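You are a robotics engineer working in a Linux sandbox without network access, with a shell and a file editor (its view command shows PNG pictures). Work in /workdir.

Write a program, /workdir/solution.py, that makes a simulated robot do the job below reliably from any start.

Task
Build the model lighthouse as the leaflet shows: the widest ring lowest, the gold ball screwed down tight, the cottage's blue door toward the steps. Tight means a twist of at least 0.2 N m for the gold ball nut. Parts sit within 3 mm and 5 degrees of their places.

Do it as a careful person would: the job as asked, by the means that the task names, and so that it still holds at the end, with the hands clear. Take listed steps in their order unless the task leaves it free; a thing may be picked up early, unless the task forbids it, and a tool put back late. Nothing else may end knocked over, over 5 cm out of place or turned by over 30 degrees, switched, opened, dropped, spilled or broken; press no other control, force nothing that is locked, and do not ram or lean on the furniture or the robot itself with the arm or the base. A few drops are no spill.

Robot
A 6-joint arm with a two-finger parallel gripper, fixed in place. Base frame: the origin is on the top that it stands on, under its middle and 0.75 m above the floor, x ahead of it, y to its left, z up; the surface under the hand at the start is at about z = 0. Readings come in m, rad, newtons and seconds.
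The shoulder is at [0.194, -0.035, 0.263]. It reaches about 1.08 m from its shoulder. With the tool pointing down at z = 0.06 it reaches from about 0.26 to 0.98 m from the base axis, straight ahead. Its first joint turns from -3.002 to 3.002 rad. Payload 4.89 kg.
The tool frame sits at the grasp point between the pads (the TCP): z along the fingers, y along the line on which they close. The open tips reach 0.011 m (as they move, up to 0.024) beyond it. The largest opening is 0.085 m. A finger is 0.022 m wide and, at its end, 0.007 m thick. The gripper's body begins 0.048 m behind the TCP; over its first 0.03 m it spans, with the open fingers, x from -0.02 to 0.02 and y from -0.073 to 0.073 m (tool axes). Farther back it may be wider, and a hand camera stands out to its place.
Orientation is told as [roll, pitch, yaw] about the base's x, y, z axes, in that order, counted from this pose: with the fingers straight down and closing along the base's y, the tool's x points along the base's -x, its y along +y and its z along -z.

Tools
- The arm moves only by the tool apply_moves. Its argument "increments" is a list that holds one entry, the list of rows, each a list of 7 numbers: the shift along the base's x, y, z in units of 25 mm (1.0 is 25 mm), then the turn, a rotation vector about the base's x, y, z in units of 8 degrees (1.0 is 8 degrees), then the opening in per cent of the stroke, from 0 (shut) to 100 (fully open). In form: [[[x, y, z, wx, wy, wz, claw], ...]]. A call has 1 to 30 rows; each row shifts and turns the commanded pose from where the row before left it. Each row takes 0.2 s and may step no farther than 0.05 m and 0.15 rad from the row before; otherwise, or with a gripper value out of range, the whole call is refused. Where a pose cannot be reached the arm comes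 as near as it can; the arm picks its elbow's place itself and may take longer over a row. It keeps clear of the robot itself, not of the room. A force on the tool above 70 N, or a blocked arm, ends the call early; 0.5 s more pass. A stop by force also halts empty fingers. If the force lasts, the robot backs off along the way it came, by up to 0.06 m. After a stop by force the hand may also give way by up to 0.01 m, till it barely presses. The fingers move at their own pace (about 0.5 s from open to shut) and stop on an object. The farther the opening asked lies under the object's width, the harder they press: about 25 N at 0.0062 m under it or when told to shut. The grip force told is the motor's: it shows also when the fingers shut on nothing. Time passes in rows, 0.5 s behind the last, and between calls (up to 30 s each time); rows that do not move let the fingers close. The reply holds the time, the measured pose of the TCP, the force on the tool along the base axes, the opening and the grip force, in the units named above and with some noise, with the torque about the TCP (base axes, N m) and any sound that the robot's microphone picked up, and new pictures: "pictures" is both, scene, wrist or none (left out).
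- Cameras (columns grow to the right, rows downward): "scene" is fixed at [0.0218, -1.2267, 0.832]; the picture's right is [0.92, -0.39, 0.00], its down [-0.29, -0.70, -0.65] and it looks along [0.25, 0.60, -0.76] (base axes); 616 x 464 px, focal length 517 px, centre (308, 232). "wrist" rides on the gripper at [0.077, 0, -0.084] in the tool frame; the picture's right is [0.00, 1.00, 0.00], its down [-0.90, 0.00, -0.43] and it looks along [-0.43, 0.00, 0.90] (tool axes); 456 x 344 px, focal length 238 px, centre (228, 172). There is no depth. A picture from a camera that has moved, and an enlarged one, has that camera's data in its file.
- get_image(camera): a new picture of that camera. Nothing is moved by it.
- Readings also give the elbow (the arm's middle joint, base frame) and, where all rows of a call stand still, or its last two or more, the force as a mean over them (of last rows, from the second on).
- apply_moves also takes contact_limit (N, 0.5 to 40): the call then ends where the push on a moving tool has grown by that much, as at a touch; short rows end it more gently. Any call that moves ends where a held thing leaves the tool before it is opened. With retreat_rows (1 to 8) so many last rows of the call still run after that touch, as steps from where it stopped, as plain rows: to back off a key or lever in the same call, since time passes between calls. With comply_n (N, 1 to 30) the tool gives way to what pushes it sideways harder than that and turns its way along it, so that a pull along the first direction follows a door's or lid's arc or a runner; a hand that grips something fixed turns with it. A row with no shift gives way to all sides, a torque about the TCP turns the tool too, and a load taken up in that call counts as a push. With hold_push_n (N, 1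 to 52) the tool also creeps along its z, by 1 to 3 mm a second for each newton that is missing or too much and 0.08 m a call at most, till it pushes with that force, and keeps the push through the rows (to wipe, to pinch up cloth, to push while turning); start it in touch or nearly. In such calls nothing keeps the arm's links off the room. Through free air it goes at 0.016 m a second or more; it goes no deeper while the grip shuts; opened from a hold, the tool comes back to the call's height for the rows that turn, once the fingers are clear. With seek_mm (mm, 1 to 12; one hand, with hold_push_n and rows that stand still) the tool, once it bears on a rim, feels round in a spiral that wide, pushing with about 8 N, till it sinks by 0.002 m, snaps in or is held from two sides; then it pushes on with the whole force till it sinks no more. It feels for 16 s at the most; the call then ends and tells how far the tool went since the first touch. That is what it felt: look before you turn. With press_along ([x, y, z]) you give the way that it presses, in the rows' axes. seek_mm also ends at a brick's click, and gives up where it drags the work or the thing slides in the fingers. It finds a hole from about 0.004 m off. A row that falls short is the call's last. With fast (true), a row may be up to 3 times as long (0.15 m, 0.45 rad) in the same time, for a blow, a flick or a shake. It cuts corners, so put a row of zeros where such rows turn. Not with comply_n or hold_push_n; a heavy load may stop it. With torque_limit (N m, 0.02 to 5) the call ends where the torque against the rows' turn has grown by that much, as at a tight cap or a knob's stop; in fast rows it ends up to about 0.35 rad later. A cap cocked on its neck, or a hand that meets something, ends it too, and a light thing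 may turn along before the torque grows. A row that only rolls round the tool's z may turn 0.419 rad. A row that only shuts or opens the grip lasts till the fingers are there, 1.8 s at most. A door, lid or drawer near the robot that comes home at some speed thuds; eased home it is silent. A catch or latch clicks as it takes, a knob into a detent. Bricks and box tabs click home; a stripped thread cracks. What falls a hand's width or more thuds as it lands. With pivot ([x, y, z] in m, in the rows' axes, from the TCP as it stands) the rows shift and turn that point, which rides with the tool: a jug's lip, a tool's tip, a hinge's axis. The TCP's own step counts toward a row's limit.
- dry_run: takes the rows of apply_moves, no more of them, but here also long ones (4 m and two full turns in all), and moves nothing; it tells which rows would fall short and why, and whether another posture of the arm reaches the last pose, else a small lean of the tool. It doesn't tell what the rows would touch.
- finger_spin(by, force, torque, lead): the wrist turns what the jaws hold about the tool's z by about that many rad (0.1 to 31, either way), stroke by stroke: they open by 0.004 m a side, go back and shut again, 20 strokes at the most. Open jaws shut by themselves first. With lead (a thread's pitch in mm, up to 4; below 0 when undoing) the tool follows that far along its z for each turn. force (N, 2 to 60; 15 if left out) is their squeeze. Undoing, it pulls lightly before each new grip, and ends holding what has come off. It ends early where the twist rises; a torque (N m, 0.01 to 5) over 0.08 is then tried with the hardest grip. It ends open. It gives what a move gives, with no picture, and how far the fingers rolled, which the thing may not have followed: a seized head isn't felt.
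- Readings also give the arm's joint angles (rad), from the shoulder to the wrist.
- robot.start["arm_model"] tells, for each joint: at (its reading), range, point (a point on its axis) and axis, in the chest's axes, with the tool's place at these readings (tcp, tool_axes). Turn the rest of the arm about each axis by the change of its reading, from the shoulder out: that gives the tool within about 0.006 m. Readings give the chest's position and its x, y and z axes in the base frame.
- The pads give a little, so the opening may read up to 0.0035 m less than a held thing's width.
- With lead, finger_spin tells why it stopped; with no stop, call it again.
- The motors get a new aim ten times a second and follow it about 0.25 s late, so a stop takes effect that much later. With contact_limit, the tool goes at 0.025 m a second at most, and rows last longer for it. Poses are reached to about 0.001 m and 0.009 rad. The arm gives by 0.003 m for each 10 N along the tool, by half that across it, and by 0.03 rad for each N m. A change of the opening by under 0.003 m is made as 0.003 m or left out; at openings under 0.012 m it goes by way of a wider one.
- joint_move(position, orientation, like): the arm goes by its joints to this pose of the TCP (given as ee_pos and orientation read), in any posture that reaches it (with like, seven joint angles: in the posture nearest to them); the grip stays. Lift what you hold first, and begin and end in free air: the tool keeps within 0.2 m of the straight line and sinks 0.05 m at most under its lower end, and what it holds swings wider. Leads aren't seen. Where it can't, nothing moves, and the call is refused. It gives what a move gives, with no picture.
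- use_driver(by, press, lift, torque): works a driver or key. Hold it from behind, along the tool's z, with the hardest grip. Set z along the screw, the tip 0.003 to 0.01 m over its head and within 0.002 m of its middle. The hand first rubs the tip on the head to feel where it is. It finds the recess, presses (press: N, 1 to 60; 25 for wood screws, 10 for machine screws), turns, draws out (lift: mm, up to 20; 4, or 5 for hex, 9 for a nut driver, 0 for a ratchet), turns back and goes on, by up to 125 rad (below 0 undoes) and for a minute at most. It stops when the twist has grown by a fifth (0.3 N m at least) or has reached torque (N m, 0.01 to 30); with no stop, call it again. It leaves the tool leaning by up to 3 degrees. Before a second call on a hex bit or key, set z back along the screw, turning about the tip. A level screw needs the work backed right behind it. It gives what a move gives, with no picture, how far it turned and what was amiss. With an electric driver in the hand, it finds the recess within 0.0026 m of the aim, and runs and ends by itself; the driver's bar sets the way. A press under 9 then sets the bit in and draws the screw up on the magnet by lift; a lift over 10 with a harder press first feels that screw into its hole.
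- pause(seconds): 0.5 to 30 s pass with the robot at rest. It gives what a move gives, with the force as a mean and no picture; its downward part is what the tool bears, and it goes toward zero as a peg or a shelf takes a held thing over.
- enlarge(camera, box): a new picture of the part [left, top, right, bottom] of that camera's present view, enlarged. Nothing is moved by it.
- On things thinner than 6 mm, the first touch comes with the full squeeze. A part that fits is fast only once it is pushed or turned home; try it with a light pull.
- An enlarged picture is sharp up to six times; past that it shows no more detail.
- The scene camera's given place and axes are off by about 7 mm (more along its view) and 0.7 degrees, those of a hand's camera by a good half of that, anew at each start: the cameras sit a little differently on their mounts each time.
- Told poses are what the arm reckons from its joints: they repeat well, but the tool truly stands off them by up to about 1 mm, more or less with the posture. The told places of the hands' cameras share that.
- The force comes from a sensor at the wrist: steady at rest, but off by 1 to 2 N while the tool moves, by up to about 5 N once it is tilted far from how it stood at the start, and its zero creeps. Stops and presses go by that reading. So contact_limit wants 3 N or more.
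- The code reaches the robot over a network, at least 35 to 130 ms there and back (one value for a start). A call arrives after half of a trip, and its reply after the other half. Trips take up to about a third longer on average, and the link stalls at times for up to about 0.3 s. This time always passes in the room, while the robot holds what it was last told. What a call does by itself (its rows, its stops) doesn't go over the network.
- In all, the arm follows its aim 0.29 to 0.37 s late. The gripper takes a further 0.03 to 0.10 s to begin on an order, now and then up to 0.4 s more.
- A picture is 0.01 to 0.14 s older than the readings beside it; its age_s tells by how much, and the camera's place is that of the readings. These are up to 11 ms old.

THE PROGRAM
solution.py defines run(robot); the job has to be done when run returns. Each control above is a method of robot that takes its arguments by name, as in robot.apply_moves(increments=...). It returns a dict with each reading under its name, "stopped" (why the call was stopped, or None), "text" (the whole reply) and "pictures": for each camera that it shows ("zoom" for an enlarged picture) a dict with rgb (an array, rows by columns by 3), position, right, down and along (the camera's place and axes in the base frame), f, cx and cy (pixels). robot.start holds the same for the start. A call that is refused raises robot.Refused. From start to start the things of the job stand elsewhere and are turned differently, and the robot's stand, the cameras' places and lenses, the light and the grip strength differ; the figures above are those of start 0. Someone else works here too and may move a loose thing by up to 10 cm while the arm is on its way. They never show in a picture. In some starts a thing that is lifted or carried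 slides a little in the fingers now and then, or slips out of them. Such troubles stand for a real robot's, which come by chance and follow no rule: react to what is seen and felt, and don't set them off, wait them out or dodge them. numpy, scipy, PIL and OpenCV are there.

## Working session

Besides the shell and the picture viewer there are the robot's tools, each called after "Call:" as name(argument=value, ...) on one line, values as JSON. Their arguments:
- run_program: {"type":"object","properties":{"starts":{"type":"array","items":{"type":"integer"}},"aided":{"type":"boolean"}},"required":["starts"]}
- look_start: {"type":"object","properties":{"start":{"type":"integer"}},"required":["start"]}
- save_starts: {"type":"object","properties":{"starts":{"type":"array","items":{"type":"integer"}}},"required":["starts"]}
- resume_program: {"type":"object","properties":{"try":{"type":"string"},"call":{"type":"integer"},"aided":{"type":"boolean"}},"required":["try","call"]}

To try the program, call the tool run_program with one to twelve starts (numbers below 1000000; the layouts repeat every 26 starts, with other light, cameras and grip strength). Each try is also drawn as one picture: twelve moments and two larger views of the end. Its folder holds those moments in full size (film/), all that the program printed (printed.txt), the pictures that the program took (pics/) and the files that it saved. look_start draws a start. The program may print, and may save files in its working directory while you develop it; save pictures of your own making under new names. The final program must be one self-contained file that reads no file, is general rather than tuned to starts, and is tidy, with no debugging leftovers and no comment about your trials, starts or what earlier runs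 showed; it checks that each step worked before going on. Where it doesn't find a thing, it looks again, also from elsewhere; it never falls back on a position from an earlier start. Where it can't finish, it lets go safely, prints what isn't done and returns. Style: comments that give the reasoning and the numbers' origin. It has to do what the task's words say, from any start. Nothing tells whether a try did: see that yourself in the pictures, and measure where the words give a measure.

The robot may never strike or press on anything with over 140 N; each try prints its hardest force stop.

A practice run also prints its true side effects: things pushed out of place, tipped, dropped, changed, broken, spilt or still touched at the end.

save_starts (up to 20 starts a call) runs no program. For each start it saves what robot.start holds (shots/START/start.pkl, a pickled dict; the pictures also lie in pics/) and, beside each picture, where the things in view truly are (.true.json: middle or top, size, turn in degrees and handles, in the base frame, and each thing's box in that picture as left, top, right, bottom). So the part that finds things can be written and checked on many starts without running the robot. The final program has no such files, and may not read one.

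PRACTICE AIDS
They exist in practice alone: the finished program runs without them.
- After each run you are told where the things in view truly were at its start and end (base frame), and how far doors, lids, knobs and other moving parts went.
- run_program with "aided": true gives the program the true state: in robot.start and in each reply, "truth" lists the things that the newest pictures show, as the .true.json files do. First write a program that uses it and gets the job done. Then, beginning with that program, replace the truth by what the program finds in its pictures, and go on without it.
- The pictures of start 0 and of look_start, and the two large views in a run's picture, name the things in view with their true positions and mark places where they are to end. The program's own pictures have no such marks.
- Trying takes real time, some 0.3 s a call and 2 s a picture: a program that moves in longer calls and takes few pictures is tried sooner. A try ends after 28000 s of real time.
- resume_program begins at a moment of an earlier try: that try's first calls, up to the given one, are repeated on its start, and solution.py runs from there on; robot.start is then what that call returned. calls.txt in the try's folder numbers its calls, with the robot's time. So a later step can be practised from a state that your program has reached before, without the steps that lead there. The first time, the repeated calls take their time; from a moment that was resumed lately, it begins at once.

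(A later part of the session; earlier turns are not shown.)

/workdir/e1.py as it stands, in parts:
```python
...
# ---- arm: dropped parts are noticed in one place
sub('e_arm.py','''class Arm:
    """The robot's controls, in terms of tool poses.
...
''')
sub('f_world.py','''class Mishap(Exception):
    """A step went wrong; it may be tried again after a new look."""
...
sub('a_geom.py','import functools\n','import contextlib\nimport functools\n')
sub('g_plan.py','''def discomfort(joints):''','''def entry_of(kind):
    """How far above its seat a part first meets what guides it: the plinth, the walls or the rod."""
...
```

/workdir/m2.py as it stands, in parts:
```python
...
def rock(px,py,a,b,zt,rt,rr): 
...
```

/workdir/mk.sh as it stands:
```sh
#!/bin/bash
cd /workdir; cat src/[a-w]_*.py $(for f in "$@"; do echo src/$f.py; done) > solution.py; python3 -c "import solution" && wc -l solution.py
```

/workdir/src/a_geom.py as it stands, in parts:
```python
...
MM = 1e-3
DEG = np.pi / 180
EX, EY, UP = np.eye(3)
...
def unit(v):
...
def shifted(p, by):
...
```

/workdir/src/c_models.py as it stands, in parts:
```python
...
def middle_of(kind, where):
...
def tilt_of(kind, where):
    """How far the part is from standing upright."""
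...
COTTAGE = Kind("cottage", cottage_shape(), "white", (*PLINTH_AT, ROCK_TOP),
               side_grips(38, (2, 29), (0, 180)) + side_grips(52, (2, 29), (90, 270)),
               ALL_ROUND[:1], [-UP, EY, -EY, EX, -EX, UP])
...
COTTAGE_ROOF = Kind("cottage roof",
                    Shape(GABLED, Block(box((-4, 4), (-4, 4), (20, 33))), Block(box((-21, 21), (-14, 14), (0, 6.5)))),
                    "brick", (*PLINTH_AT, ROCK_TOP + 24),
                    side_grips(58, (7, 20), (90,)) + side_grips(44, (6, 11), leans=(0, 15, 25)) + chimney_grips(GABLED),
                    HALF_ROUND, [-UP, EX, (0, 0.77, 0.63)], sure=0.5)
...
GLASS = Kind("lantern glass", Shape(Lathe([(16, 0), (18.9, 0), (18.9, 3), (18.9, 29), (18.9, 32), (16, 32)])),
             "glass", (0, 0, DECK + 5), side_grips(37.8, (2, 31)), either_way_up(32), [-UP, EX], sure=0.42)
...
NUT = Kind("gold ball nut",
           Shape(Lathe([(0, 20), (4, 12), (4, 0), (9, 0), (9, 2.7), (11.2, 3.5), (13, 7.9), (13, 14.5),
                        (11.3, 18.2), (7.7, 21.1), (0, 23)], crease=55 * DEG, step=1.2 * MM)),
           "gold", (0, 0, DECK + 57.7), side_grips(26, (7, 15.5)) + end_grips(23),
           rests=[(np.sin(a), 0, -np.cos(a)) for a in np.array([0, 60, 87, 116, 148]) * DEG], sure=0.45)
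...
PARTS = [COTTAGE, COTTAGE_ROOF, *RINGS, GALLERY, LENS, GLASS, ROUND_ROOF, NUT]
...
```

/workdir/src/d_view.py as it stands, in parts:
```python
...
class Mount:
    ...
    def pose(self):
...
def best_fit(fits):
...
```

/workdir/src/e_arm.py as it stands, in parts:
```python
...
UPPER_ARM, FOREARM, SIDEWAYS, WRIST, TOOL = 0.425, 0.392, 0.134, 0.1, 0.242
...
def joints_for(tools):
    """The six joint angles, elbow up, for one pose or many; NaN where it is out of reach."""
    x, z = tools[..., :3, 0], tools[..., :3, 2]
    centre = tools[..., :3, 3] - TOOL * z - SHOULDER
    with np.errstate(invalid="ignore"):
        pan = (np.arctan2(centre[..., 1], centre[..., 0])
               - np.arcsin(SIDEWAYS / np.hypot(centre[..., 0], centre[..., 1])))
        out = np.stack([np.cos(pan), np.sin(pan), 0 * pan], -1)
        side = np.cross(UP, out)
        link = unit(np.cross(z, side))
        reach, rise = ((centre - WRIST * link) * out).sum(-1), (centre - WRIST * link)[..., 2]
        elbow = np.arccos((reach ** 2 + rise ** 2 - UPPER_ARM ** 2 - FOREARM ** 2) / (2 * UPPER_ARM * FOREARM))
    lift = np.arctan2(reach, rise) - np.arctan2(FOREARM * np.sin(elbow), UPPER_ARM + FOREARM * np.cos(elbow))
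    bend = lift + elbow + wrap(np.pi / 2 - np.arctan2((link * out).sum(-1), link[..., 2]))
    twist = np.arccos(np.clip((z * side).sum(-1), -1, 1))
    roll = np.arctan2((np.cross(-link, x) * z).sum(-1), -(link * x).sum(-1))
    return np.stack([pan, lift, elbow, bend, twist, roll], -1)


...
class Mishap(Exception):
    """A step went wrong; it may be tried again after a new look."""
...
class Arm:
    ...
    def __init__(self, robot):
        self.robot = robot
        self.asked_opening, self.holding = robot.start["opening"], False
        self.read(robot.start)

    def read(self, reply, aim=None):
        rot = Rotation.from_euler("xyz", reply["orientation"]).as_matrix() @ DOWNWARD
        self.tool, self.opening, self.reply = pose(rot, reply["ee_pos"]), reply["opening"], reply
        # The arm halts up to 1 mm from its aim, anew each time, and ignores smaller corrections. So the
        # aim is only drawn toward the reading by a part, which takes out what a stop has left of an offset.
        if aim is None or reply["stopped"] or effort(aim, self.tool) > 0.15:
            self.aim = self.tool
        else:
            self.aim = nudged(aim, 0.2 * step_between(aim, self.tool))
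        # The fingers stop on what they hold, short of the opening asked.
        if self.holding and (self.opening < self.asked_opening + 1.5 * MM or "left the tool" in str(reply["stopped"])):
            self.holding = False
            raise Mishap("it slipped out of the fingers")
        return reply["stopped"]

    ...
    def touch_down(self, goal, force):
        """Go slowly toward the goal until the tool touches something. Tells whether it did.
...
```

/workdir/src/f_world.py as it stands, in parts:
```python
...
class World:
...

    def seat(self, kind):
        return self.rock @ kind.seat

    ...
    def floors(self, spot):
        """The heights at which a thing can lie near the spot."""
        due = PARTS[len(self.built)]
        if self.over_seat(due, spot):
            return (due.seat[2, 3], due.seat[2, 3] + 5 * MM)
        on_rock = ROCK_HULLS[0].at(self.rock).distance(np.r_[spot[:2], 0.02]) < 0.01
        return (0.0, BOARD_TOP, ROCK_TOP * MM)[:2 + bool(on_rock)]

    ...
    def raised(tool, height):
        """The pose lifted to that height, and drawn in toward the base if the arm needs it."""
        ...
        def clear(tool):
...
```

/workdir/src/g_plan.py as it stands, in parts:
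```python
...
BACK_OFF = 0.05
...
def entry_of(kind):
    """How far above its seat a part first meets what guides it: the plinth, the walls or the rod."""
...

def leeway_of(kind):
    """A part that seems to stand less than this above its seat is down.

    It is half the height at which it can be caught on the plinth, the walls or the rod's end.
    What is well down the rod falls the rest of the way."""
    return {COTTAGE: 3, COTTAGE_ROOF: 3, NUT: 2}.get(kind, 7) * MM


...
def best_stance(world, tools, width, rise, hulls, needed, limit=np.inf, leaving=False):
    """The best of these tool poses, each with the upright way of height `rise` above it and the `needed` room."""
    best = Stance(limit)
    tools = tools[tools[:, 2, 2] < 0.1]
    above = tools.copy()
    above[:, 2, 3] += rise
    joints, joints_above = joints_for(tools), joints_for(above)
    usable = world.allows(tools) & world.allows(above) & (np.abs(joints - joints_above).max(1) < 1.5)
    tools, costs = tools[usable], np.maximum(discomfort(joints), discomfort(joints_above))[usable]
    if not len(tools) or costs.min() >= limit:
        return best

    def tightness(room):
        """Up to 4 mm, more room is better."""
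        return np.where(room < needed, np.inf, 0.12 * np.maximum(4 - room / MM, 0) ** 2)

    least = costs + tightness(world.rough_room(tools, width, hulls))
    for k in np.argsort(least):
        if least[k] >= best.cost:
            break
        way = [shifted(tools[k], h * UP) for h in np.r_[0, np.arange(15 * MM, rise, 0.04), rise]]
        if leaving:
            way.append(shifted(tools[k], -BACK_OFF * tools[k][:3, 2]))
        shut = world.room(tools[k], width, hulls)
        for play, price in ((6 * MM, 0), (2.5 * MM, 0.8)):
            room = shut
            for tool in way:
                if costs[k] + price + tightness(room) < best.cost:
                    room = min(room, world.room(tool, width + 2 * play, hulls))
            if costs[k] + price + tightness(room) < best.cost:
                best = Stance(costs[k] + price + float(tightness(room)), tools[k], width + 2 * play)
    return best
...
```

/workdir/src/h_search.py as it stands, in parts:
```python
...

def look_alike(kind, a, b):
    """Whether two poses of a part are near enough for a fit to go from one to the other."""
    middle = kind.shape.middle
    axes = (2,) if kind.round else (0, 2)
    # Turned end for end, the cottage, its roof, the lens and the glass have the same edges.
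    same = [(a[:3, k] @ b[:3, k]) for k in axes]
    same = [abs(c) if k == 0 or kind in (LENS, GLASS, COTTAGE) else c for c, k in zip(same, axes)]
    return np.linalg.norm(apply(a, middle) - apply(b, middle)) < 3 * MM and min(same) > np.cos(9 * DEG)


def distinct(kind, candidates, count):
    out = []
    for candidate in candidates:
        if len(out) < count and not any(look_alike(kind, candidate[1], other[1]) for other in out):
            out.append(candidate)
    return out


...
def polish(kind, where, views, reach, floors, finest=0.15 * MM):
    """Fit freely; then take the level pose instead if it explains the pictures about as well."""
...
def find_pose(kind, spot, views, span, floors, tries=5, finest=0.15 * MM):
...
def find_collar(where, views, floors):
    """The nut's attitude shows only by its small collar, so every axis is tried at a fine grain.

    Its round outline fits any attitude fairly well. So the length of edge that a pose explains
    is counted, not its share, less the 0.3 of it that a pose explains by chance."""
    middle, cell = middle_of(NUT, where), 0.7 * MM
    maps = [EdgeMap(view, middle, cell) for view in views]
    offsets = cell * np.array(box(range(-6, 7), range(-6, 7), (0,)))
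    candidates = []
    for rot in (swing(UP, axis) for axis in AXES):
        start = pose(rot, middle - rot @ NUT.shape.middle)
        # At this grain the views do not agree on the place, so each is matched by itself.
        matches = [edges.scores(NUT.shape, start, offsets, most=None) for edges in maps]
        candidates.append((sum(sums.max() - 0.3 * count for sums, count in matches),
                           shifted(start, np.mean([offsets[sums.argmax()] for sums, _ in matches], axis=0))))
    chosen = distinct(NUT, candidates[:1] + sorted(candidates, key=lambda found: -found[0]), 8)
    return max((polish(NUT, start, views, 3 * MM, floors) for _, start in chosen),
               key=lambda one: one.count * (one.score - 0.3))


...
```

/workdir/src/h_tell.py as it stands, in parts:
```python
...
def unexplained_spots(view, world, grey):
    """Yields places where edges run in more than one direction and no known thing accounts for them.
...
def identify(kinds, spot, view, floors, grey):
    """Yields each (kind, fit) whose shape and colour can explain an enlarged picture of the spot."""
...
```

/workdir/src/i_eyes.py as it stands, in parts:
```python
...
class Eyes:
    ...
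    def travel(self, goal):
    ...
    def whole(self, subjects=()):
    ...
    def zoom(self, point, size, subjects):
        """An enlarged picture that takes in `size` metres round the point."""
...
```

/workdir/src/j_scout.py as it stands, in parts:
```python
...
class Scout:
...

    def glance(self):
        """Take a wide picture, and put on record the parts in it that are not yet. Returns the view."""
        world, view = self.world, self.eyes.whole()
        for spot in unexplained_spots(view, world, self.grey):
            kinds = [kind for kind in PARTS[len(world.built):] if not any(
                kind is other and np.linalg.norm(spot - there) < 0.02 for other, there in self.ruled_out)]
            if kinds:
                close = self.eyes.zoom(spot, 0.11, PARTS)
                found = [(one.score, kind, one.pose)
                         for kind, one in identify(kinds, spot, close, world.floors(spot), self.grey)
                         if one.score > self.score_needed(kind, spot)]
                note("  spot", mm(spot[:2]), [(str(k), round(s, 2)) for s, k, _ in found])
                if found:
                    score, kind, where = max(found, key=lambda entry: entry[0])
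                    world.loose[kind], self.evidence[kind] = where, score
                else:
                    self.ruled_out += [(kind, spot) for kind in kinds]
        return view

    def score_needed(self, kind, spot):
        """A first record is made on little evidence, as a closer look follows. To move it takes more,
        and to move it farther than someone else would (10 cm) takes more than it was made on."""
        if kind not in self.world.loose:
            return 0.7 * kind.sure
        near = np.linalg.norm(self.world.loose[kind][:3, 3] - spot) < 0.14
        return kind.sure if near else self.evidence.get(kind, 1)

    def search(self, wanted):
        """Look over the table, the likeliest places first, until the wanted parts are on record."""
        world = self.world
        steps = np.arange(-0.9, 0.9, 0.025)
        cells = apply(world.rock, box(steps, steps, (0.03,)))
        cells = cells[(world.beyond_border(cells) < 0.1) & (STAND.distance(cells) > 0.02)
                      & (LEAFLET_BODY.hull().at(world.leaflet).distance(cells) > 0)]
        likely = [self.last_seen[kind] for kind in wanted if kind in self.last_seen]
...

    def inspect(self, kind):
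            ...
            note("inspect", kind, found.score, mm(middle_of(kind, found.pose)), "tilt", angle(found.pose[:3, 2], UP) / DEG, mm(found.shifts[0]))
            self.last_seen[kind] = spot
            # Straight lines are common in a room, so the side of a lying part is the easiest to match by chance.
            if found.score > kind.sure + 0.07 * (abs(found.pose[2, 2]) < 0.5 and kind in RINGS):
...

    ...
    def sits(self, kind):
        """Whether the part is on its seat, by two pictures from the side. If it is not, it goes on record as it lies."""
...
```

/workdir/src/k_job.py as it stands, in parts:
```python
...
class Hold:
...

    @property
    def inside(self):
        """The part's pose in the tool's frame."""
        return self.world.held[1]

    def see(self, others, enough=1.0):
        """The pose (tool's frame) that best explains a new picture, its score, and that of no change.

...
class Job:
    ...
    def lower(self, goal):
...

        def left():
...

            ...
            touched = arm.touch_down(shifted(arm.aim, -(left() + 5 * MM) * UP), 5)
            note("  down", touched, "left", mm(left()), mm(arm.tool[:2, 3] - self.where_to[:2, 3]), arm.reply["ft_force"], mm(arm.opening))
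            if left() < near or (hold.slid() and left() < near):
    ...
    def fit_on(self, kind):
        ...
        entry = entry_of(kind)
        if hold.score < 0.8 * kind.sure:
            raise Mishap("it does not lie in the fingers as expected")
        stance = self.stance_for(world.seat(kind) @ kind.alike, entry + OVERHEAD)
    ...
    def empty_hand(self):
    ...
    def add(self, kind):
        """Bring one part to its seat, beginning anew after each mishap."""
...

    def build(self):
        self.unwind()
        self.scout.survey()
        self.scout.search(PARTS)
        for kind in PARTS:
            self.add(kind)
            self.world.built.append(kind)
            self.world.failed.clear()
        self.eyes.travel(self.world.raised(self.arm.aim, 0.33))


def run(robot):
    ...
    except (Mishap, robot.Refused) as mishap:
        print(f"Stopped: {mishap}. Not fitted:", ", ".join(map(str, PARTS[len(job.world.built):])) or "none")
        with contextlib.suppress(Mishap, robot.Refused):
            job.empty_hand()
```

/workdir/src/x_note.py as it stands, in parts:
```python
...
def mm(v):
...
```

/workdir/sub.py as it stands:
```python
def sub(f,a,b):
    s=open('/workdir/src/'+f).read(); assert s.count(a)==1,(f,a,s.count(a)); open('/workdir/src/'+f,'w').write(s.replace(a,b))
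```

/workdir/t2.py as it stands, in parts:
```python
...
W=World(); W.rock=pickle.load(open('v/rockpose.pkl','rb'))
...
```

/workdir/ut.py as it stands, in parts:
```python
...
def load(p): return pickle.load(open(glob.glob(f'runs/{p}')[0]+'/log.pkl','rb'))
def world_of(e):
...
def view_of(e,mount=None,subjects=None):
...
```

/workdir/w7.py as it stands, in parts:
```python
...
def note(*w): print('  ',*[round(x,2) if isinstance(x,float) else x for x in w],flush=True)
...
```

```bash
cd /workdir && for s in 125 69 59 56; do echo ---- $s; grep -n -B7 -A6 "MISHAP" runs/020_start$s/notes.txt | grep -v "hold 0" | cut -c1-150 | head -70; done
```

```text
---- 125
147-  seated 0.78 0.95 [0.7, 1.1, 0.9] 0.61 0.61
148-== gallery call 312 t 607.4
149-inspect gallery 0.64 [300.8, -362.8, 16.5] tilt 0.0 [-0.8, -0.3, 0.1]
150-   vs truth [0.8, 1.2, 0.5] tilt 0
151-plan gallery 0.9 0.0 lean 42 tip [6.4, 0.0, 8.4] flaw 0.97 cost 0.05 open 12
152-  before 0.49 1.0 [-0.9, 0.0, -0.4] 0.16
153-  failed True [0.1, 0.0, 26.3] 0.07
154:MISHAP call 326 the fingers met something on their way down
155-inspect gallery 0.64 [300.5, -362.8, 16.4] tilt 0.0 [-0.9, -0.1, 0.2]
156-   vs truth [0.5, 1.2, 0.4] tilt 0
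157-plan gallery 0.9 0.0 lean 15 tip [0.2, 0.0, 5.4] flaw 1.03 cost 0.01 open 12
158-  before 0.57 1.0 [-0.8, -0.2, 0.5] 0.18
159-  shut 55.4 57.0 26.0 [-1.1, -0.4, 1.6] [-0.1, 0.0, 0.3]
160-  first 0.52 [-0.3, 0.1, -0.3] depth -0.1 [ 0.5 -0.4 -0.1]
--
184-  spot [177.9, -1048.1] [('lantern glass', 0.48)]
185-  spot [258.7, -947.4] [('lantern glass', 0.51)]
186-inspect lantern glass 0.49 [257.1, -950.9, 24.3] tilt 0.0 [-0.5, -0.4, -0.5]
187-   vs truth [1.1, 0.1, 0.3] tilt 0
188-plan lantern glass 0.9 0.0 lean 25 tip [0.7, 0.0, 16.5] flaw 0.22 cost 0.04 open 12
189-   #401 TRUTH moved lantern glass [0.256, -0.951, 0.024] -> [0.329, -0.914, 0.024] yaw 22.0 18.0 tilt 0
190-  before 0.0 1.0 [0.2, -0.1, 0.4] 0.2
191:MISHAP call 403 it has been moved
192-  spot [413.6, -1045.1] []
193-  spot [339.8, -920.7] [('lantern glass', 0.58)]
194-  spot [387.6, -1052.4] []
195-  spot [190.7, -894.6] [('gold ball nut', 0.88)]
196-  scan [262.0, -942.9] 689 3
197-  spot [212.4, -841.5] []
--
213-plan round roof 0.9 0.0 lean 0 tip [0.0, 0.0, 2.0] flaw 0.30 cost 0.48 open 12
214-  before 0.81 1.0 [-0.7, 0.2, 1.3] 0.17
215-  shut 46.5 48.0 31.3 [-0.8, 0.1, 0.2] [-0.2, 0.2, -0.0]
216-  first 0.66 [0.9, 0.6, -0.3] depth -0.8 [ 0.1 -0.4  0. ]
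218-   #456 stopped in row 9: the held thing left the tool; the commanded pose is now the measured one
219-   #456 ['heard: thud']
220:MISHAP call 456 it slipped out of the fingers
221-  spot [220.3, -787.4] [('round roof', 0.83)]
222-  scan [250.7, -692.5] 715 2
223-inspect round roof 0.74 [227.8, -793.4, 11.0] tilt 0.0 [-1.0, 0.4, 0.2]
224-   vs truth [0.8, 0.6, 0.0] tilt 0
225-plan round roof 0.9 0.0 lean 0 tip [0.0, 0.0, 2.0] flaw 0.30 cost 0.27 open 12
226-  before 0.75 1.0 [-0.7, 0.9, 1.2] 0.25
---- 69
199-  spot [464.7, -988.7] [('lantern glass', 0.35)]
200-  scan [397.8, -973.7] 773 3
201-inspect lantern glass 0.26 [480.1, -1012.1, 28.0] tilt 90.0 [-0.3, -0.5, 0.4]
202-  scan [438.2, -1003.2] 800 2
203-  spot [103.0, -1011.5] [('lantern glass', 0.32)]
204-  scan [366.6, -889.1] 702 3
205-inspect lantern glass 0.29 [79.9, -1010.5, 27.1] tilt 90.0 [0.4, -0.0, -0.2]
206:MISHAP call 439 the lantern glass cannot be made out
207-  spot [258.4, -881.6] [('lantern glass', 0.66)]
208-  spot [118.1, -1003.0] []
209-  spot [277.2, -1008.8] []
210-  scan [192.0, -916.5] 747 3
211-inspect lantern glass 0.59 [253.4, -887.3, 24.3] tilt 0.0 [-0.6, -0.4, -0.7]
212-   vs truth [1.4, 0.7, 0.3] tilt 0
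---- 59
71-inspect wide red ring 0.79 [408.8, -103.6, 21.2] tilt 0.0 [-0.3, -0.6, -0.2]
72-   vs truth [-0.2, 1.4, 0.2] tilt 0
73-plan wide red ring 0.9 0.0 lean -50 tip [-4.0, 0.0, 12.6] flaw 0.44 cost 0.08 open 12
74-  before 0.81 0.85 [0.6, -0.8, 0.3] 0.07
75-  shut 52.8 54.5 41.7 [-2.8, 1.0, 1.1] [0.1, -0.5, -0.1]
76-  first 0.84 [0.2, 0.5, -0.0] depth -0.1 [ 0.2 -0.8  0.3]
77-   #161 stopped in row 4: the held thing left the tool; the commanded pose is now the measured one
78:MISHAP call 161 it slipped out of the fingers
79-  spot [407.3, -108.6] [('wide red ring', 0.91)]
80-  scan [417.9, -115.4] 720 9
81-inspect wide red ring 0.82 [408.3, -103.8, 21.2] tilt 0.0 [0.2, -0.4, -0.1]
82-   vs truth [-0.7, 1.2, 0.2] tilt 0
83-plan wide red ring 0.9 0.0 lean -50 tip [-4.0, 0.0, 12.6] flaw 0.44 cost 0.08 open 12
84-  before 0.83 0.85 [0.8, -0.9, -0.1] 0.22
--
211-inspect gold ball nut 0.76 [873.9, -456.6, 18.1] tilt 0.0 [-0.1, -0.2, -1.4]
212-   vs truth [-1.1, 0.4, -1.9] tilt 0
213-restage [765.3, -283.0, 0.0] gold ball nut 0.9 0.0 lean 15 tip [0.2, 0.0, 6.4] flaw 0.13 cost 0.19 open 12
214-  before 0.86 1.0 [0.3, 1.0, 0.7] 0.09
215-  shut 26.0 26.0 40.1 [0.0, -0.4, 1.0] [0.2, -0.2, 0.7]
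216-  first 0.78 [1.7, 0.6, -3.6] depth -3.9 [ 1.4 -1.2 -0.4]
217-   #468 stopped in row 4: the held thing left the tool; the commanded pose is now the measured one
218:MISHAP call 468 it slipped out of the fingers
219-  spot [877.8, -458.0] [('gold ball nut', 0.97)]
220-  scan [867.6, -450.6] 728 1
221-  spot [876.9, -600.0] []
222-inspect gold ball nut 0.81 [871.3, -459.1, 19.3] tilt 0.0 [0.6, -0.3, 0.2]
223-   vs truth [-0.7, 0.8, -0.7] tilt 0
224-restage [765.3, -283.0, 0.0] gold ball nut 0.9 0.0 lean 15 tip [0.2, 0.0, 6.4] flaw 0.13 cost 0.03 open 12
225-  before 0.85 1.0 [0.6, -0.2, -0.2] 0.01
226-  shut 25.6 26.0 40.0 [0.0, -0.9, 1.1] [0.3, 0.0, 0.1]
227-  first 0.81 [0.3, 0.3, -1.3] depth -1.2 [ 0.8 -0.2 -0.2]
229-   #491 stopped in row 8: the held thing left the tool; the commanded pose is now the measured one
230-   #491 ['heard: thud']
231:MISHAP call 491 it slipped out of the fingers
232-   #491 TRUTH moved gold ball nut [0.938, -0.391, 0.021] -> [0.941, -0.392, 0.02] yaw -43.0 -36.0 tilt 0
233-  spot [938.1, -394.0] [('gold ball nut', 0.92)]
234-  scan [833.6, -379.2] 716 1
235-inspect gold ball nut 0.78 [940.1, -391.4, 18.4] tilt 0.0 [0.9, -0.1, -1.2]
236-   vs truth [-0.9, 0.6, -1.6] tilt 0
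237-restage [765.3, -283.0, 0.0] gold ball nut 0.9 0.0 lean 15 tip [0.2, 0.0, 6.4] flaw 0.13 cost 0.32 open 12
---- 56
84-inspect middle white ring 0.85 [427.7, -328.2, 21.6] tilt 0.0 [0.2, 0.1, 0.2]
85-   vs truth [-0.3, -0.2, 0.6] tilt 0
86-plan middle white ring 0.9 0.0 lean 35 tip [1.7, 0.0, 9.6] flaw 0.31 cost 0.01 open 12
87-  before 0.9 1.0 [-0.5, 1.0, 0.1] 0.3
88-  shut 47.6 49.9 20.1 [-0.2, -1.5, -0.1] [-0.1, -0.2, 0.5]
89-  first 0.85 [0.1, -0.2, -0.3] depth -0.3 [ 0.1  0.2 -0.1]
90-   #191 stopped in row 4: the held thing left the tool; the commanded pose is now the measured one
91:MISHAP call 191 it slipped out of the fingers
92-  spot [594.3, -558.6] []
93-  spot [446.6, -332.8] [('middle white ring', 0.91)]
94-  scan [425.5, -341.9] 726 8
95-inspect middle white ring 0.85 [439.2, -328.7, 19.5] tilt 15.62 [-0.2, -0.4, -0.1]
96-   vs truth [0.2, 0.3, 0.5] tilt 15
97-plan middle white ring 0.9 0.0 lean 35 tip [1.7, 0.0, 9.6] flaw 0.31 cost 0.07 open 12
--
120-== narrowest white ring call 259 t 495.3
121-  spot [120.1, -193.8] []
122-inspect narrowest white ring 0.88 [214.9, -225.6, 21.8] tilt 0.0 [-0.0, -0.6, 0.4]
123-   vs truth [-0.2, 0.4, 0.8] tilt 0
124-plan narrowest white ring 0.9 0.0 lean -25 tip [-0.7, 0.0, 10.5] flaw 0.22 cost 0.00 open 12
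125-   #266 TRUTH moved narrowest white tower ring [0.215, -0.226, 0.021] -> [0.239, -0.279, 0.021] yaw -90.0 -89.0 tilt 0
126-  before 0.0 0.82 [-0.0, 0.0, 0.0] 0.3
127:MISHAP call 268 it has been moved
128-  spot [246.9, -282.5] [('narrowest white ring', 0.86)]
129-  scan [231.8, -228.0] 698 6
130-inspect narrowest white ring 0.86 [239.1, -278.9, 21.6] tilt 0.0 [-0.0, -0.4, 0.5]
131-   vs truth [0.0, 0.1, 0.6] tilt 0
132-plan narrowest white ring 0.9 0.0 lean -25 tip [-0.7, 0.0, 10.5] flaw 0.22 cost 0.02 open 12
133-  before 0.8 0.82 [0.0, -0.6, 0.8] 0.28
--
201-restage [376.2, -691.1, 0.0] gold ball nut 0.9 0.0 lean -50 tip [-4.0, 0.0, 9.6] flaw 0.44 cost 0.37 open 12
202-  before 0.87 1.0 [-2.2, -0.4, 0.6] 0.04
203-  shut 25.6 26.0 22.1 [0.2, -0.5, 0.7] [0.1, 0.0, -0.2]
204-  first 0.83 [-0.0, -0.3, 1.6] depth 1.3 [-0.5 -0.7 -0.6]
207-  set down [0.5, 0.3, 2.1] [1.3, 0.3, 0.7]
208:MISHAP call 455 there is no place to look from
209:MISHAP call 455 there is no place to look from
210:MISHAP call 455 there is no place to look from
211:MISHAP call 455 there is no place to look from
212:MISHAP call 455 there is no place to look from
213:MISHAP call 455 there is no place to look from
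214:MISHAP call 455 there is no place to look from
215:MISHAP call 455 there is no place to look from
216:MISHAP call 455 there is no place to look from
```

```bash
cd /workdir && sed -n 1,32p runs/020_start69/notes.txt | cut -c1-140; echo ...; sed -n 172,212p runs/020_start69/notes.txt | cut -c1-140; cat > w8.py <<'E'
exec(open('bl.py').read())
L=load('020_start125')
for n,name,kw,r in L['calls']:
    if 318<=n<=327 and 'ee_pos' in r:
        print(n,name,{k:(v if k!='increments' else len(v[0])) for k,v in kw.items()},r.get('time'),r.get('ee_pos'),r.get('orientation'),r.get('ft_force'),r['wrist_torque'],(r.get('stopped') or '')[:30])
e=[e for e in L['log'] if e['n']<=322][-1]
print(e['n'],{k:np.round(v[:3,3]*1e3) for k,v in e['loose'].items()},e['rock'][:3,3])
print([(t['name'],t['centre'],t['size']) for t in e['truth']])
E
OMP_NUM_THREADS=1 timeout 200 python3 w8.py
```

```text
calibrated 0.76 [0.1, 1.5, 1.2, -1.0, 0.1, -6.1] [143.8, -603.5, 0.0] 53.94
  spot [266.3, -807.0] [('narrow red ring', 0.72), ('round roof', 0.91)]
  spot [414.0, -804.1] [('cottage', 0.88), ('narrowest white ring', 0.69), ('lens', 0.43), ('lantern glass', 0.37)]
  spot [309.7, -896.7] [('lens', 0.41), ('gold ball nut', 0.6)]
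  spot [372.0, -883.7] [('cottage roof', 0.85)]
  spot [248.9, -896.7] [('narrowest white ring', 0.45), ('lantern glass', 0.66)]
  scan [307.3, -846.2] 703 5
  spot [275.9, -247.2] [('narrow red ring', 0.89)]
  spot [154.3, -282.0] [('narrowest white ring', 0.94)]
  spot [380.2, -224.1] [('widest white ring', 0.86)]
  spot [296.2, -315.3] [('gallery', 0.87)]
  spot [438.1, -328.3] [('middle white ring', 0.81)]
  spot [209.3, -354.4] [('wide red ring', 0.91)]
  spot [116.7, -187.9] []
  spot [233.9, -354.4] []
  scan [289.2, -276.4] 555 11
  spot [84.4, -221.1] []
  scan [337.0, -125.7] 471 11
  spot [243.8, -1001.5] [('lantern glass', 0.43)]
  spot [459.5, -1002.9] [('lantern glass', 0.5)]
  scan [437.8, -879.4] 417 11
  spot [540.0, -547.6] []
  spot [516.9, -524.5] []
  spot [512.5, -556.3] []
  scan [412.2, -489.7] 321 11
  spot [193.8, -711.8] [('lens', 0.94)]
  scan [136.5, -443.6] 196 12
== cottage call 58 t 146.7
inspect cottage 0.88 [396.3, -809.9, 23.4] tilt 0.0 [0.0, -0.1, 0.3]
    door 1 [-0.13]
    door -1 [-0.19]
    door -1 [-0.12]
...
  down True left 2.3 [0.4, 0.2] [0.6, 0.9, 1.1] 20.1
  seated 0.75 0.93 [0.2, 0.3, 1.0] 0.42 0.41
== lantern glass call 377 t 756.5
  spot [458.0, -966.4] []
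  spot [421.7, -979.8] []
inspect lantern glass 0.3 [474.2, -1032.8, 20.1] tilt 90.0 [0.4, -0.3, 1.0]
  spot [265.5, -1038.3] []
  spot [468.1, -992.0] [('lantern glass', 0.6)]
  scan [438.2, -1003.2] 801 3
inspect lantern glass 0.26 [493.3, -998.0, 22.1] tilt 89.62 [0.1, -0.2, 0.2]
  spot [448.8, -986.2] [('lantern glass', 0.32)]
  spot [398.8, -1079.0] []
  spot [278.8, -1054.8] [('lantern glass', 0.48)]
  spot [448.8, -1017.6] []
  spot [407.3, -1050.5] []
  spot [318.8, -1071.9] []
  scan [458.4, -1017.9] 823 3
inspect lantern glass 0.29 [256.8, -1089.7, 26.2] tilt 90.0 [0.3, -0.0, -0.2]
  spot [411.5, -1000.3] [('lantern glass', 0.36)]
  spot [158.1, -1007.6] []
  spot [185.6, -1004.7] []
  spot [463.6, -997.4] []
  spot [384.0, -1004.7] []
  scan [293.0, -990.1] 759 3
  spot [482.5, -1044.3] []
inspect lantern glass 0.28 [421.8, -1007.7, 31.2] tilt 77.59 [-0.2, 0.4, -0.1]
  spot [243.4, -1011.9] []
  spot [464.7, -988.7] [('lantern glass', 0.35)]
  scan [397.8, -973.7] 773 3
inspect lantern glass 0.26 [480.1, -1012.1, 28.0] tilt 90.0 [-0.3, -0.5, 0.4]
  scan [438.2, -1003.2] 800 2
  spot [103.0, -1011.5] [('lantern glass', 0.32)]
  scan [366.6, -889.1] 702 3
inspect lantern glass 0.29 [79.9, -1010.5, 27.1] tilt 90.0 [0.4, -0.0, -0.2]
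MISHAP call 439 the lantern glass cannot be made out
  spot [258.4, -881.6] [('lantern glass', 0.66)]
  spot [118.1, -1003.0] []
  spot [277.2, -1008.8] []
  scan [192.0, -916.5] 747 3
inspect lantern glass 0.59 [253.4, -887.3, 24.3] tilt 0.0 [-0.6, -0.4, -0.7]
   vs truth [1.4, 0.7, 0.3] tilt 0
318 apply_moves {'increments': 1} 619.2 [0.3526, -0.4348, 0.1092] [0.003, -0.61, -2.407] [-0.1, 1.3, 0.8] [-0.11, -0.08, 0.05] 
319 apply_moves {'increments': 17} 623.5 [0.2989, -0.3563, 0.077] [-0.002, -0.732, -1.243] [-1.9, -0.3, 0.6] [0.02, -0.25, 0.17] 
321 apply_moves {'increments': 1} 624.7 [0.2979, -0.3562, 0.0771] [-0.002, -0.732, -1.243] [-1.5, 0.0, 0.7] [0.0, -0.2, 0.11] 
322 apply_moves {'increments': 4, 'contact_limit': 6} 626.1 [0.2976, -0.3561, 0.0595] [-0.002, -0.732, -1.243] [-2.0, -0.3, 0.3] [0.0, -0.27, 0.16] 
323 apply_moves {'increments': 3, 'contact_limit': 6} 627.0 [0.2977, -0.3559, 0.0583] [-0.002, -0.732, -1.243] [-2.0, -0.3, 0.4] [0.01, -0.25, 0.17] 
324 apply_moves {'increments': 3, 'contact_limit': 6} 627.9 [0.2977, -0.3559, 0.0583] [-0.002, -0.732, -1.243] [-1.7, -0.3, 0.3] [-0.01, -0.23, 0.14] 
325 apply_moves {'increments': 1} 628.8 [0.2977, -0.3559, 0.0583] [-0.002, -0.732, -1.243] [-1.8, -0.1, 0.4] [0.0, -0.23, 0.15] 
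326 apply_moves {'increments': 2} 629.8 [0.2975, -0.3561, 0.077] [-0.002, -0.731, -1.253] [-1.9, -0.1, 0.3] [-0.04, -0.26, 0.14] 
327 apply_moves {'increments': 12} 633.0 [0.3132, -0.3998, 0.1194] [0.004, 0.0, -1.253] [-0.9, -0.2, 0.2] [0.02, -0.12, 0.01] 
320 {'gallery': array([ 301., -363.,    9.]), 'round roof': array([ 273., -864.,    7.]), 'lens': array([ 362., -885.,   11.]), 'gold ball nut': array([ 173., -882.,    7.]), 'lantern glass': array([ 256., -949.,   12.])} [ 0.303 -0.621  0.   ]Traceback (most recent call last):
  File "/workdir/w8.py", line 8, in <module>
    print([(t['name'],t['centre'],t['size']) for t in e['truth']])
                                  ~^^^^^^^^
KeyError: 'size'
```

```bash
cd /workdir && cat > p1.py <<'E'
from sub import sub
# reach
sub('e_arm.py','''    """The six joint angles, elbow up, for one pose or many; NaN where it is out of reach."""''',
'''    """The six joint angles, elbow up, for one pose or many.

    Too far out they give the stretched arm, and too near the base's axis they are NaN."""''')
sub('e_arm.py','''        out = np.stack([np.cos(pan), np.sin(pan), 0 * pan], -1)
        side = np.cross(UP, out)
        link = unit(np.cross(z, side))
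        reach, rise = ((centre - WRIST * link) * out).sum(-1), (centre - WRIST * link)[..., 2]
        elbow = np.arccos((reach ** 2 + rise ** 2 - UPPER_ARM ** 2 - FOREARM ** 2) / (2 * UPPER_ARM * FOREARM))
''','''    out = np.stack([np.cos(pan), np.sin(pan), 0 * pan], -1)
    side = np.cross(UP, out)
    link = unit(np.cross(z, side))
    reach, rise = ((centre - WRIST * link) * out).sum(-1), (centre - WRIST * link)[..., 2]
    stretch = (reach ** 2 + rise ** 2 - UPPER_ARM ** 2 - FOREARM ** 2) / (2 * UPPER_ARM * FOREARM)
    elbow = np.arccos(np.clip(stretch, -1, 1))
''')
sub('g_plan.py','''    tools, costs = tools[usable], np.maximum''','''    backed = tools @ pose(None, -BACK_OFF * leaving * UP)
    usable &= joints_for(backed)[:, 2] > 0
    tools, backed, costs = tools[usable], backed[usable], np.maximum''')
sub('g_plan.py','''        way = [shifted(tools[k], h * UP) for h in np.r_[0, np.arange(15 * MM, rise, 0.04), rise]]
        if leaving:
            way.append(shifted(tools[k], -BACK_OFF * tools[k][:3, 2]))
''','''        way = [shifted(tools[k], h * UP) for h in np.r_[0, np.arange(15 * MM, rise, 0.04), rise]] + [backed[k]] * leaving
''')
# collar
sub('h_search.py','''def look_alike(kind, a, b):''','''def look_alike(kind, a, b, apart):''')
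sub('h_search.py','''min(same) > np.cos(9 * DEG)''','''min(same) > np.cos(apart)''')
sub('h_search.py','''def distinct(kind, candidates, count):''','''def distinct(kind, candidates, count, apart=9 * DEG):''')
sub('h_search.py','''look_alike(kind, candidate[1], other[1])''','''look_alike(kind, candidate[1], other[1], apart)''')
sub('h_search.py','''    chosen = distinct(NUT, candidates[:1] + sorted(candidates, key=lambda found: -found[0]), 8)
    return max((polish(NUT, start, views, 3 * MM, floors) for _, start in chosen),
''','''    chosen = distinct(NUT, candidates[:1] + sorted(candidates, key=lambda found: -found[0]), 12, 20 * DEG)
    return max((polish(NUT, start, views, 3 * MM, floors) for _, start in [(0, where)] + chosen),
''')
# records
sub('j_scout.py','''        return kind.sure if near else self.evidence.get(kind, 1)''','''        evidence = self.evidence.get(kind, kind.sure)
        return max(kind.sure, evidence * (0.8 if near else 1))''')
sub('j_scout.py','''        """A first record is made on little evidence, as a closer look follows. To move it takes more,
        and to move it farther than someone else would (10 cm) takes more than it was made on."""''',
'''        """A first record is made on little evidence, as a closer look follows. To move it takes nearly
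        as much as it was made on, and more than that to move it farther than someone else would (10 cm)."""''')
sub('j_scout.py','''            self.last_seen[kind] = spot
''','''            if max(found.score, self.evidence[kind]) > kind.sure + 0.1:
                self.last_seen[kind] = spot
''')
sub('j_scout.py','''        evidence = self.evidence.get(kind, kind.sure)
        return max(kind.sure, evidence * (0.8 if near else 1))''','''        return max(kind.sure, self.evidence[kind] * (0.8 if near else 1))''')
# missing
sub('f_world.py','''    def seat(self, kind):''','''    @property
    def missing(self):
        """The parts that are still to be fitted, in the leaflet's order."""
        return [kind for kind in PARTS if kind not in self.built]

    def seat(self, kind):''')
sub('f_world.py','PARTS[len(self.built)]','self.missing[0]')
sub('j_scout.py','PARTS[len(world.built):]','world.missing')
sub('k_job.py','PARTS[len(job.world.built):]','job.world.missing')
sub('e_arm.py','''        self.asked_opening, self.holding = robot.start["opening"], False
''','''        self.asked_opening, self.holding = robot.start["opening"], False
        self.heard_thud = False
''')
sub('e_arm.py','''        # The arm halts up to 1 mm''','''        self.heard_thud |= "thud" in reply["text"]
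        # The arm halts up to 1 mm''')
sub('k_job.py','''        for kind in PARTS:
            self.add(kind)
            self.world.built.append(kind)
            self.world.failed.clear()
        self.eyes.travel(self.world.raised(self.arm.aim, 0.33))
''','''        for _ in range(len(PARTS) + 4):     # enough to put the cottage and its roof back twice
            kind = world.missing[0]
            self.add(kind)
            world.built.append(kind)
            world.failed.clear()
            if arm.heard_thud or not world.missing:
                self.check_cottage()
            if not world.missing:
                return
        raise Mishap("the cottage does not stay on its plinth")
''')
sub('k_job.py','''    def build(self):
''','''    def check_cottage(self):
        """The rod keeps the tower's parts, but a jolt can throw the cottage or its roof off the rock."""
        world, self.arm.heard_thud = self.world, False
        for kind in (COTTAGE_ROOF, COTTAGE):        # if the roof sits, so does the cottage under it
            if kind in world.built:
                world.built.remove(kind)
                if self.scout.sits(kind):
                    world.built.append(kind)
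                    return
                print(f"The {kind} has left its place.")

    def build(self):
        arm, world = self.arm, self.world
''')
sub('k_job.py','''        with contextlib.suppress(Mishap, robot.Refused):
            job.empty_hand()''','''        with contextlib.suppress(Mishap, robot.Refused):
            job.empty_hand()
    with contextlib.suppress(Mishap, robot.Refused):
        job.eyes.travel(job.world.raised(job.arm.aim, 0.33))''')
# friction on the rod
sub('k_job.py','''            note("  down", touched''','''            if near < left() < sliding_from(hold.kind):
                # Only friction holds it up here, and feeling round would shake the rock by its rod.
                note("  rubs left", mm(left()), arm.reply["ft_force"])
                touched = arm.touch_down(shifted(arm.aim, -(left() + 5 * MM) * UP), 12)
            note("  down", touched''')
sub('g_plan.py','''def leeway_of(kind):''','''def sliding_from(kind):
    """Below this height over its seat a part has nothing more to catch on, being past the rod's
    shoulder, 14 mm under its end. The wide glass is not guided by the rod."""
    return 0 if kind is GLASS else entry_of(kind) - 17 * MM


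def leeway_of(kind):''')
sub('k_job.py','''        if hold.score < 0.8 * kind.sure:
''','''        by_its_ends = kind is NUT and hold.width < NUT.height + 0.7 * MM
        if hold.score < 0.8 * kind.sure or by_its_ends:
''')
E
python3 p1.py && grep -n "world.loose\[.*\] *\(,[^=]*\)\?= \|evidence" src/*.py
```

```text
src/d_view.py:148:    """A pose with its evidence. The pictures hold `count` of the shape's edge points, which is
src/j_scout.py:19:        self.evidence = {}          # kind -> the score that put it on record
src/j_scout.py:90:                    world.loose[kind], self.evidence[kind] = where, score
src/j_scout.py:96:        """A first record is made on little evidence, as a closer look follows. To move it takes nearly
src/j_scout.py:101:        return max(kind.sure, self.evidence[kind] * (0.8 if near else 1))
src/j_scout.py:152:            if max(found.score, self.evidence[kind]) > kind.sure + 0.1:
src/j_scout.py:156:                world.loose[kind] = door_first(found.pose, views) if kind is COTTAGE else squared_up(kind, found.pose)
src/j_scout.py:157:                self.evidence[kind] = found.score
src/j_scout.py:203:        world.loose[kind] = seat
src/j_scout.py:226:        world.loose[kind], self.evidence[kind] = where, found.score
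src/k_job.py:246:        self.world.loose[self.hold.kind] = goal
src/k_job.py:291:            world.loose[NUT] = world.seat(NUT)
```

```bash
cd /workdir && cat > p2.py <<'E'
from sub import sub
s=open('src/j_scout.py').read()
a=s.index("    def glance(self):"); b=s.index("    def search(self, wanted):")
s=s[:a]+'''    def glance(self):
        """Take a wide picture, and put on record the parts in it that are not yet. Returns the view."""
        world, view = self.world, self.eyes.whole()
        for spot in unexplained_spots(view, world, self.grey):
            kinds = [kind for kind in world.missing if not any(
                kind is other and np.linalg.norm(spot - there) < 0.02 for other, there in self.ruled_out)]
            if not kinds:
                continue
            close = self.eyes.zoom(spot, 0.11, PARTS)
            # Little evidence will do for a first record, as a closer look follows.
            fits = {kind: one for kind, one in identify(kinds, spot, close, world.floors(spot), self.grey)
                    if one.score > 0.7 * kind.sure}
            news = [kind for kind in fits if kind not in world.loose or fits[kind].score > self.score_to_move(kind, spot)]
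            note("  spot", mm(spot[:2]), [(str(k), round(one.score, 2), k in news) for k, one in fits.items()])
            if news:
                kind = max(news, key=lambda kind: fits[kind].score)
                world.loose[kind], self.evidence[kind] = fits[kind].pose, fits[kind].score
            else:
                self.ruled_out += [(kind, spot) for kind in kinds if kind not in fits]
        return view

    def score_to_move(self, kind, spot):
        """To move a record takes nearly the evidence that it was made on, and all of that
        to move it farther than someone else would move the part (10 cm)."""
        near = np.linalg.norm(self.world.loose[kind][:3, 3] - spot) < 0.14
        return max(kind.sure, self.evidence[kind] * (0.8 if near else 1))

'''+s[b:]
open('src/j_scout.py','w').write(s)
E
python3 p2.py && ./mk.sh x_note y_dev && cat load.py && cat > w8.py <<'E'
exec(open('bl.py').read())
import time
# replay find_collar on every nut inspection that is logged with its truth
for p in sorted(glob.glob('runs/020_start*')+glob.glob('runs/019_start*')):
    try: L=load(p[5:])
    except Exception: continue
    es=[e for e in L['log'] if e['kind']=='gold ball nut' and e['zoom'] and 'inspect' in e['stack'][:3] and 'glance' not in e['stack']]
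    for i,e in enumerate(es):
        if e['stack'][1]=='inspect' and 'gold ball nut' in e['loose']:
            views=[view_of(x,subjects=[NUT]) for x in es[i:i+3]]; W=world_of(e); spot=middle_of(NUT,W.loose[NUT]); fl=W.floors(spot)
            t=[t for t in e['truth'] if t['name']=='gold ball nut']
            t0=time.time()
            f=best_fit([find_pose(NUT,spot,views,15*MM,fl,5),polish(NUT,W.loose[NUT],views,3*MM,fl)])
            f=find_collar(f.pose,views,fl)
            print(p[9:],e['n'],round(f.score,2),round(tilt_of(NUT,f.pose)/DEG),t and t[0]['tilt'],round(time.time()-t0,1),flush=True)
E
OMP_NUM_THREADS=1 timeout 560 python3 w8.py
```

```text
2361 solution.py
import glob,pickle,time,sys,json
for _f in sorted(glob.glob('/workdir/src/[a-w]_*.py')): exec(compile(open(_f).read(),_f,'exec'))
from lv import tile
start104 498 0.76 0 0 5.1
start124 433 0.85 0 0 5.0
start53 425 0.7 87 85 5.0
start53 450 0.8 0 0 5.3
start53 474 0.75 0 0 5.3
start65 415 0.76 0 0 4.9
start107 468 0.84 0 0 4.8
start107 491 0.76 0 0 5.0
start125 496 0.75 0 0 4.7
start56 435 0.66 79 85 5.1
start59 456 0.77 0 0 4.8
start59 477 0.81 0 0 5.1
start59 499 0.79 0 0 5.4
start59 522 0.72 0 0 5.6
start62 435 0.79 0 0 5.4
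start62 460 0.5 87 90 5.4
start62 481 0.58 116 116 5.7
start62 504 0.62 87 90 5.3
start62 527 0.73 0 0 5.5
start63 425 0.68 87 85 5.9
start63 449 0.83 0 0 5.5
start64 433 0.81 0 0 5.6
start69 509 0.79 0 0 5.8
start69 532 0.68 0 0 5.5
start70 491 0.79 0 0 5.1
start70 513 0.73 0 0 5.5
start71 421 0.83 0 0 5.2
start74 476 0.83 0 0 5.1
start74 499 0.69 0 0 5.5
start76 507 0.73 116 116 5.1
start76 532 0.63 83 85 5.3
start76 586 0.69 83 85 4.9
start76 609 0.87 0 0 5.2
```

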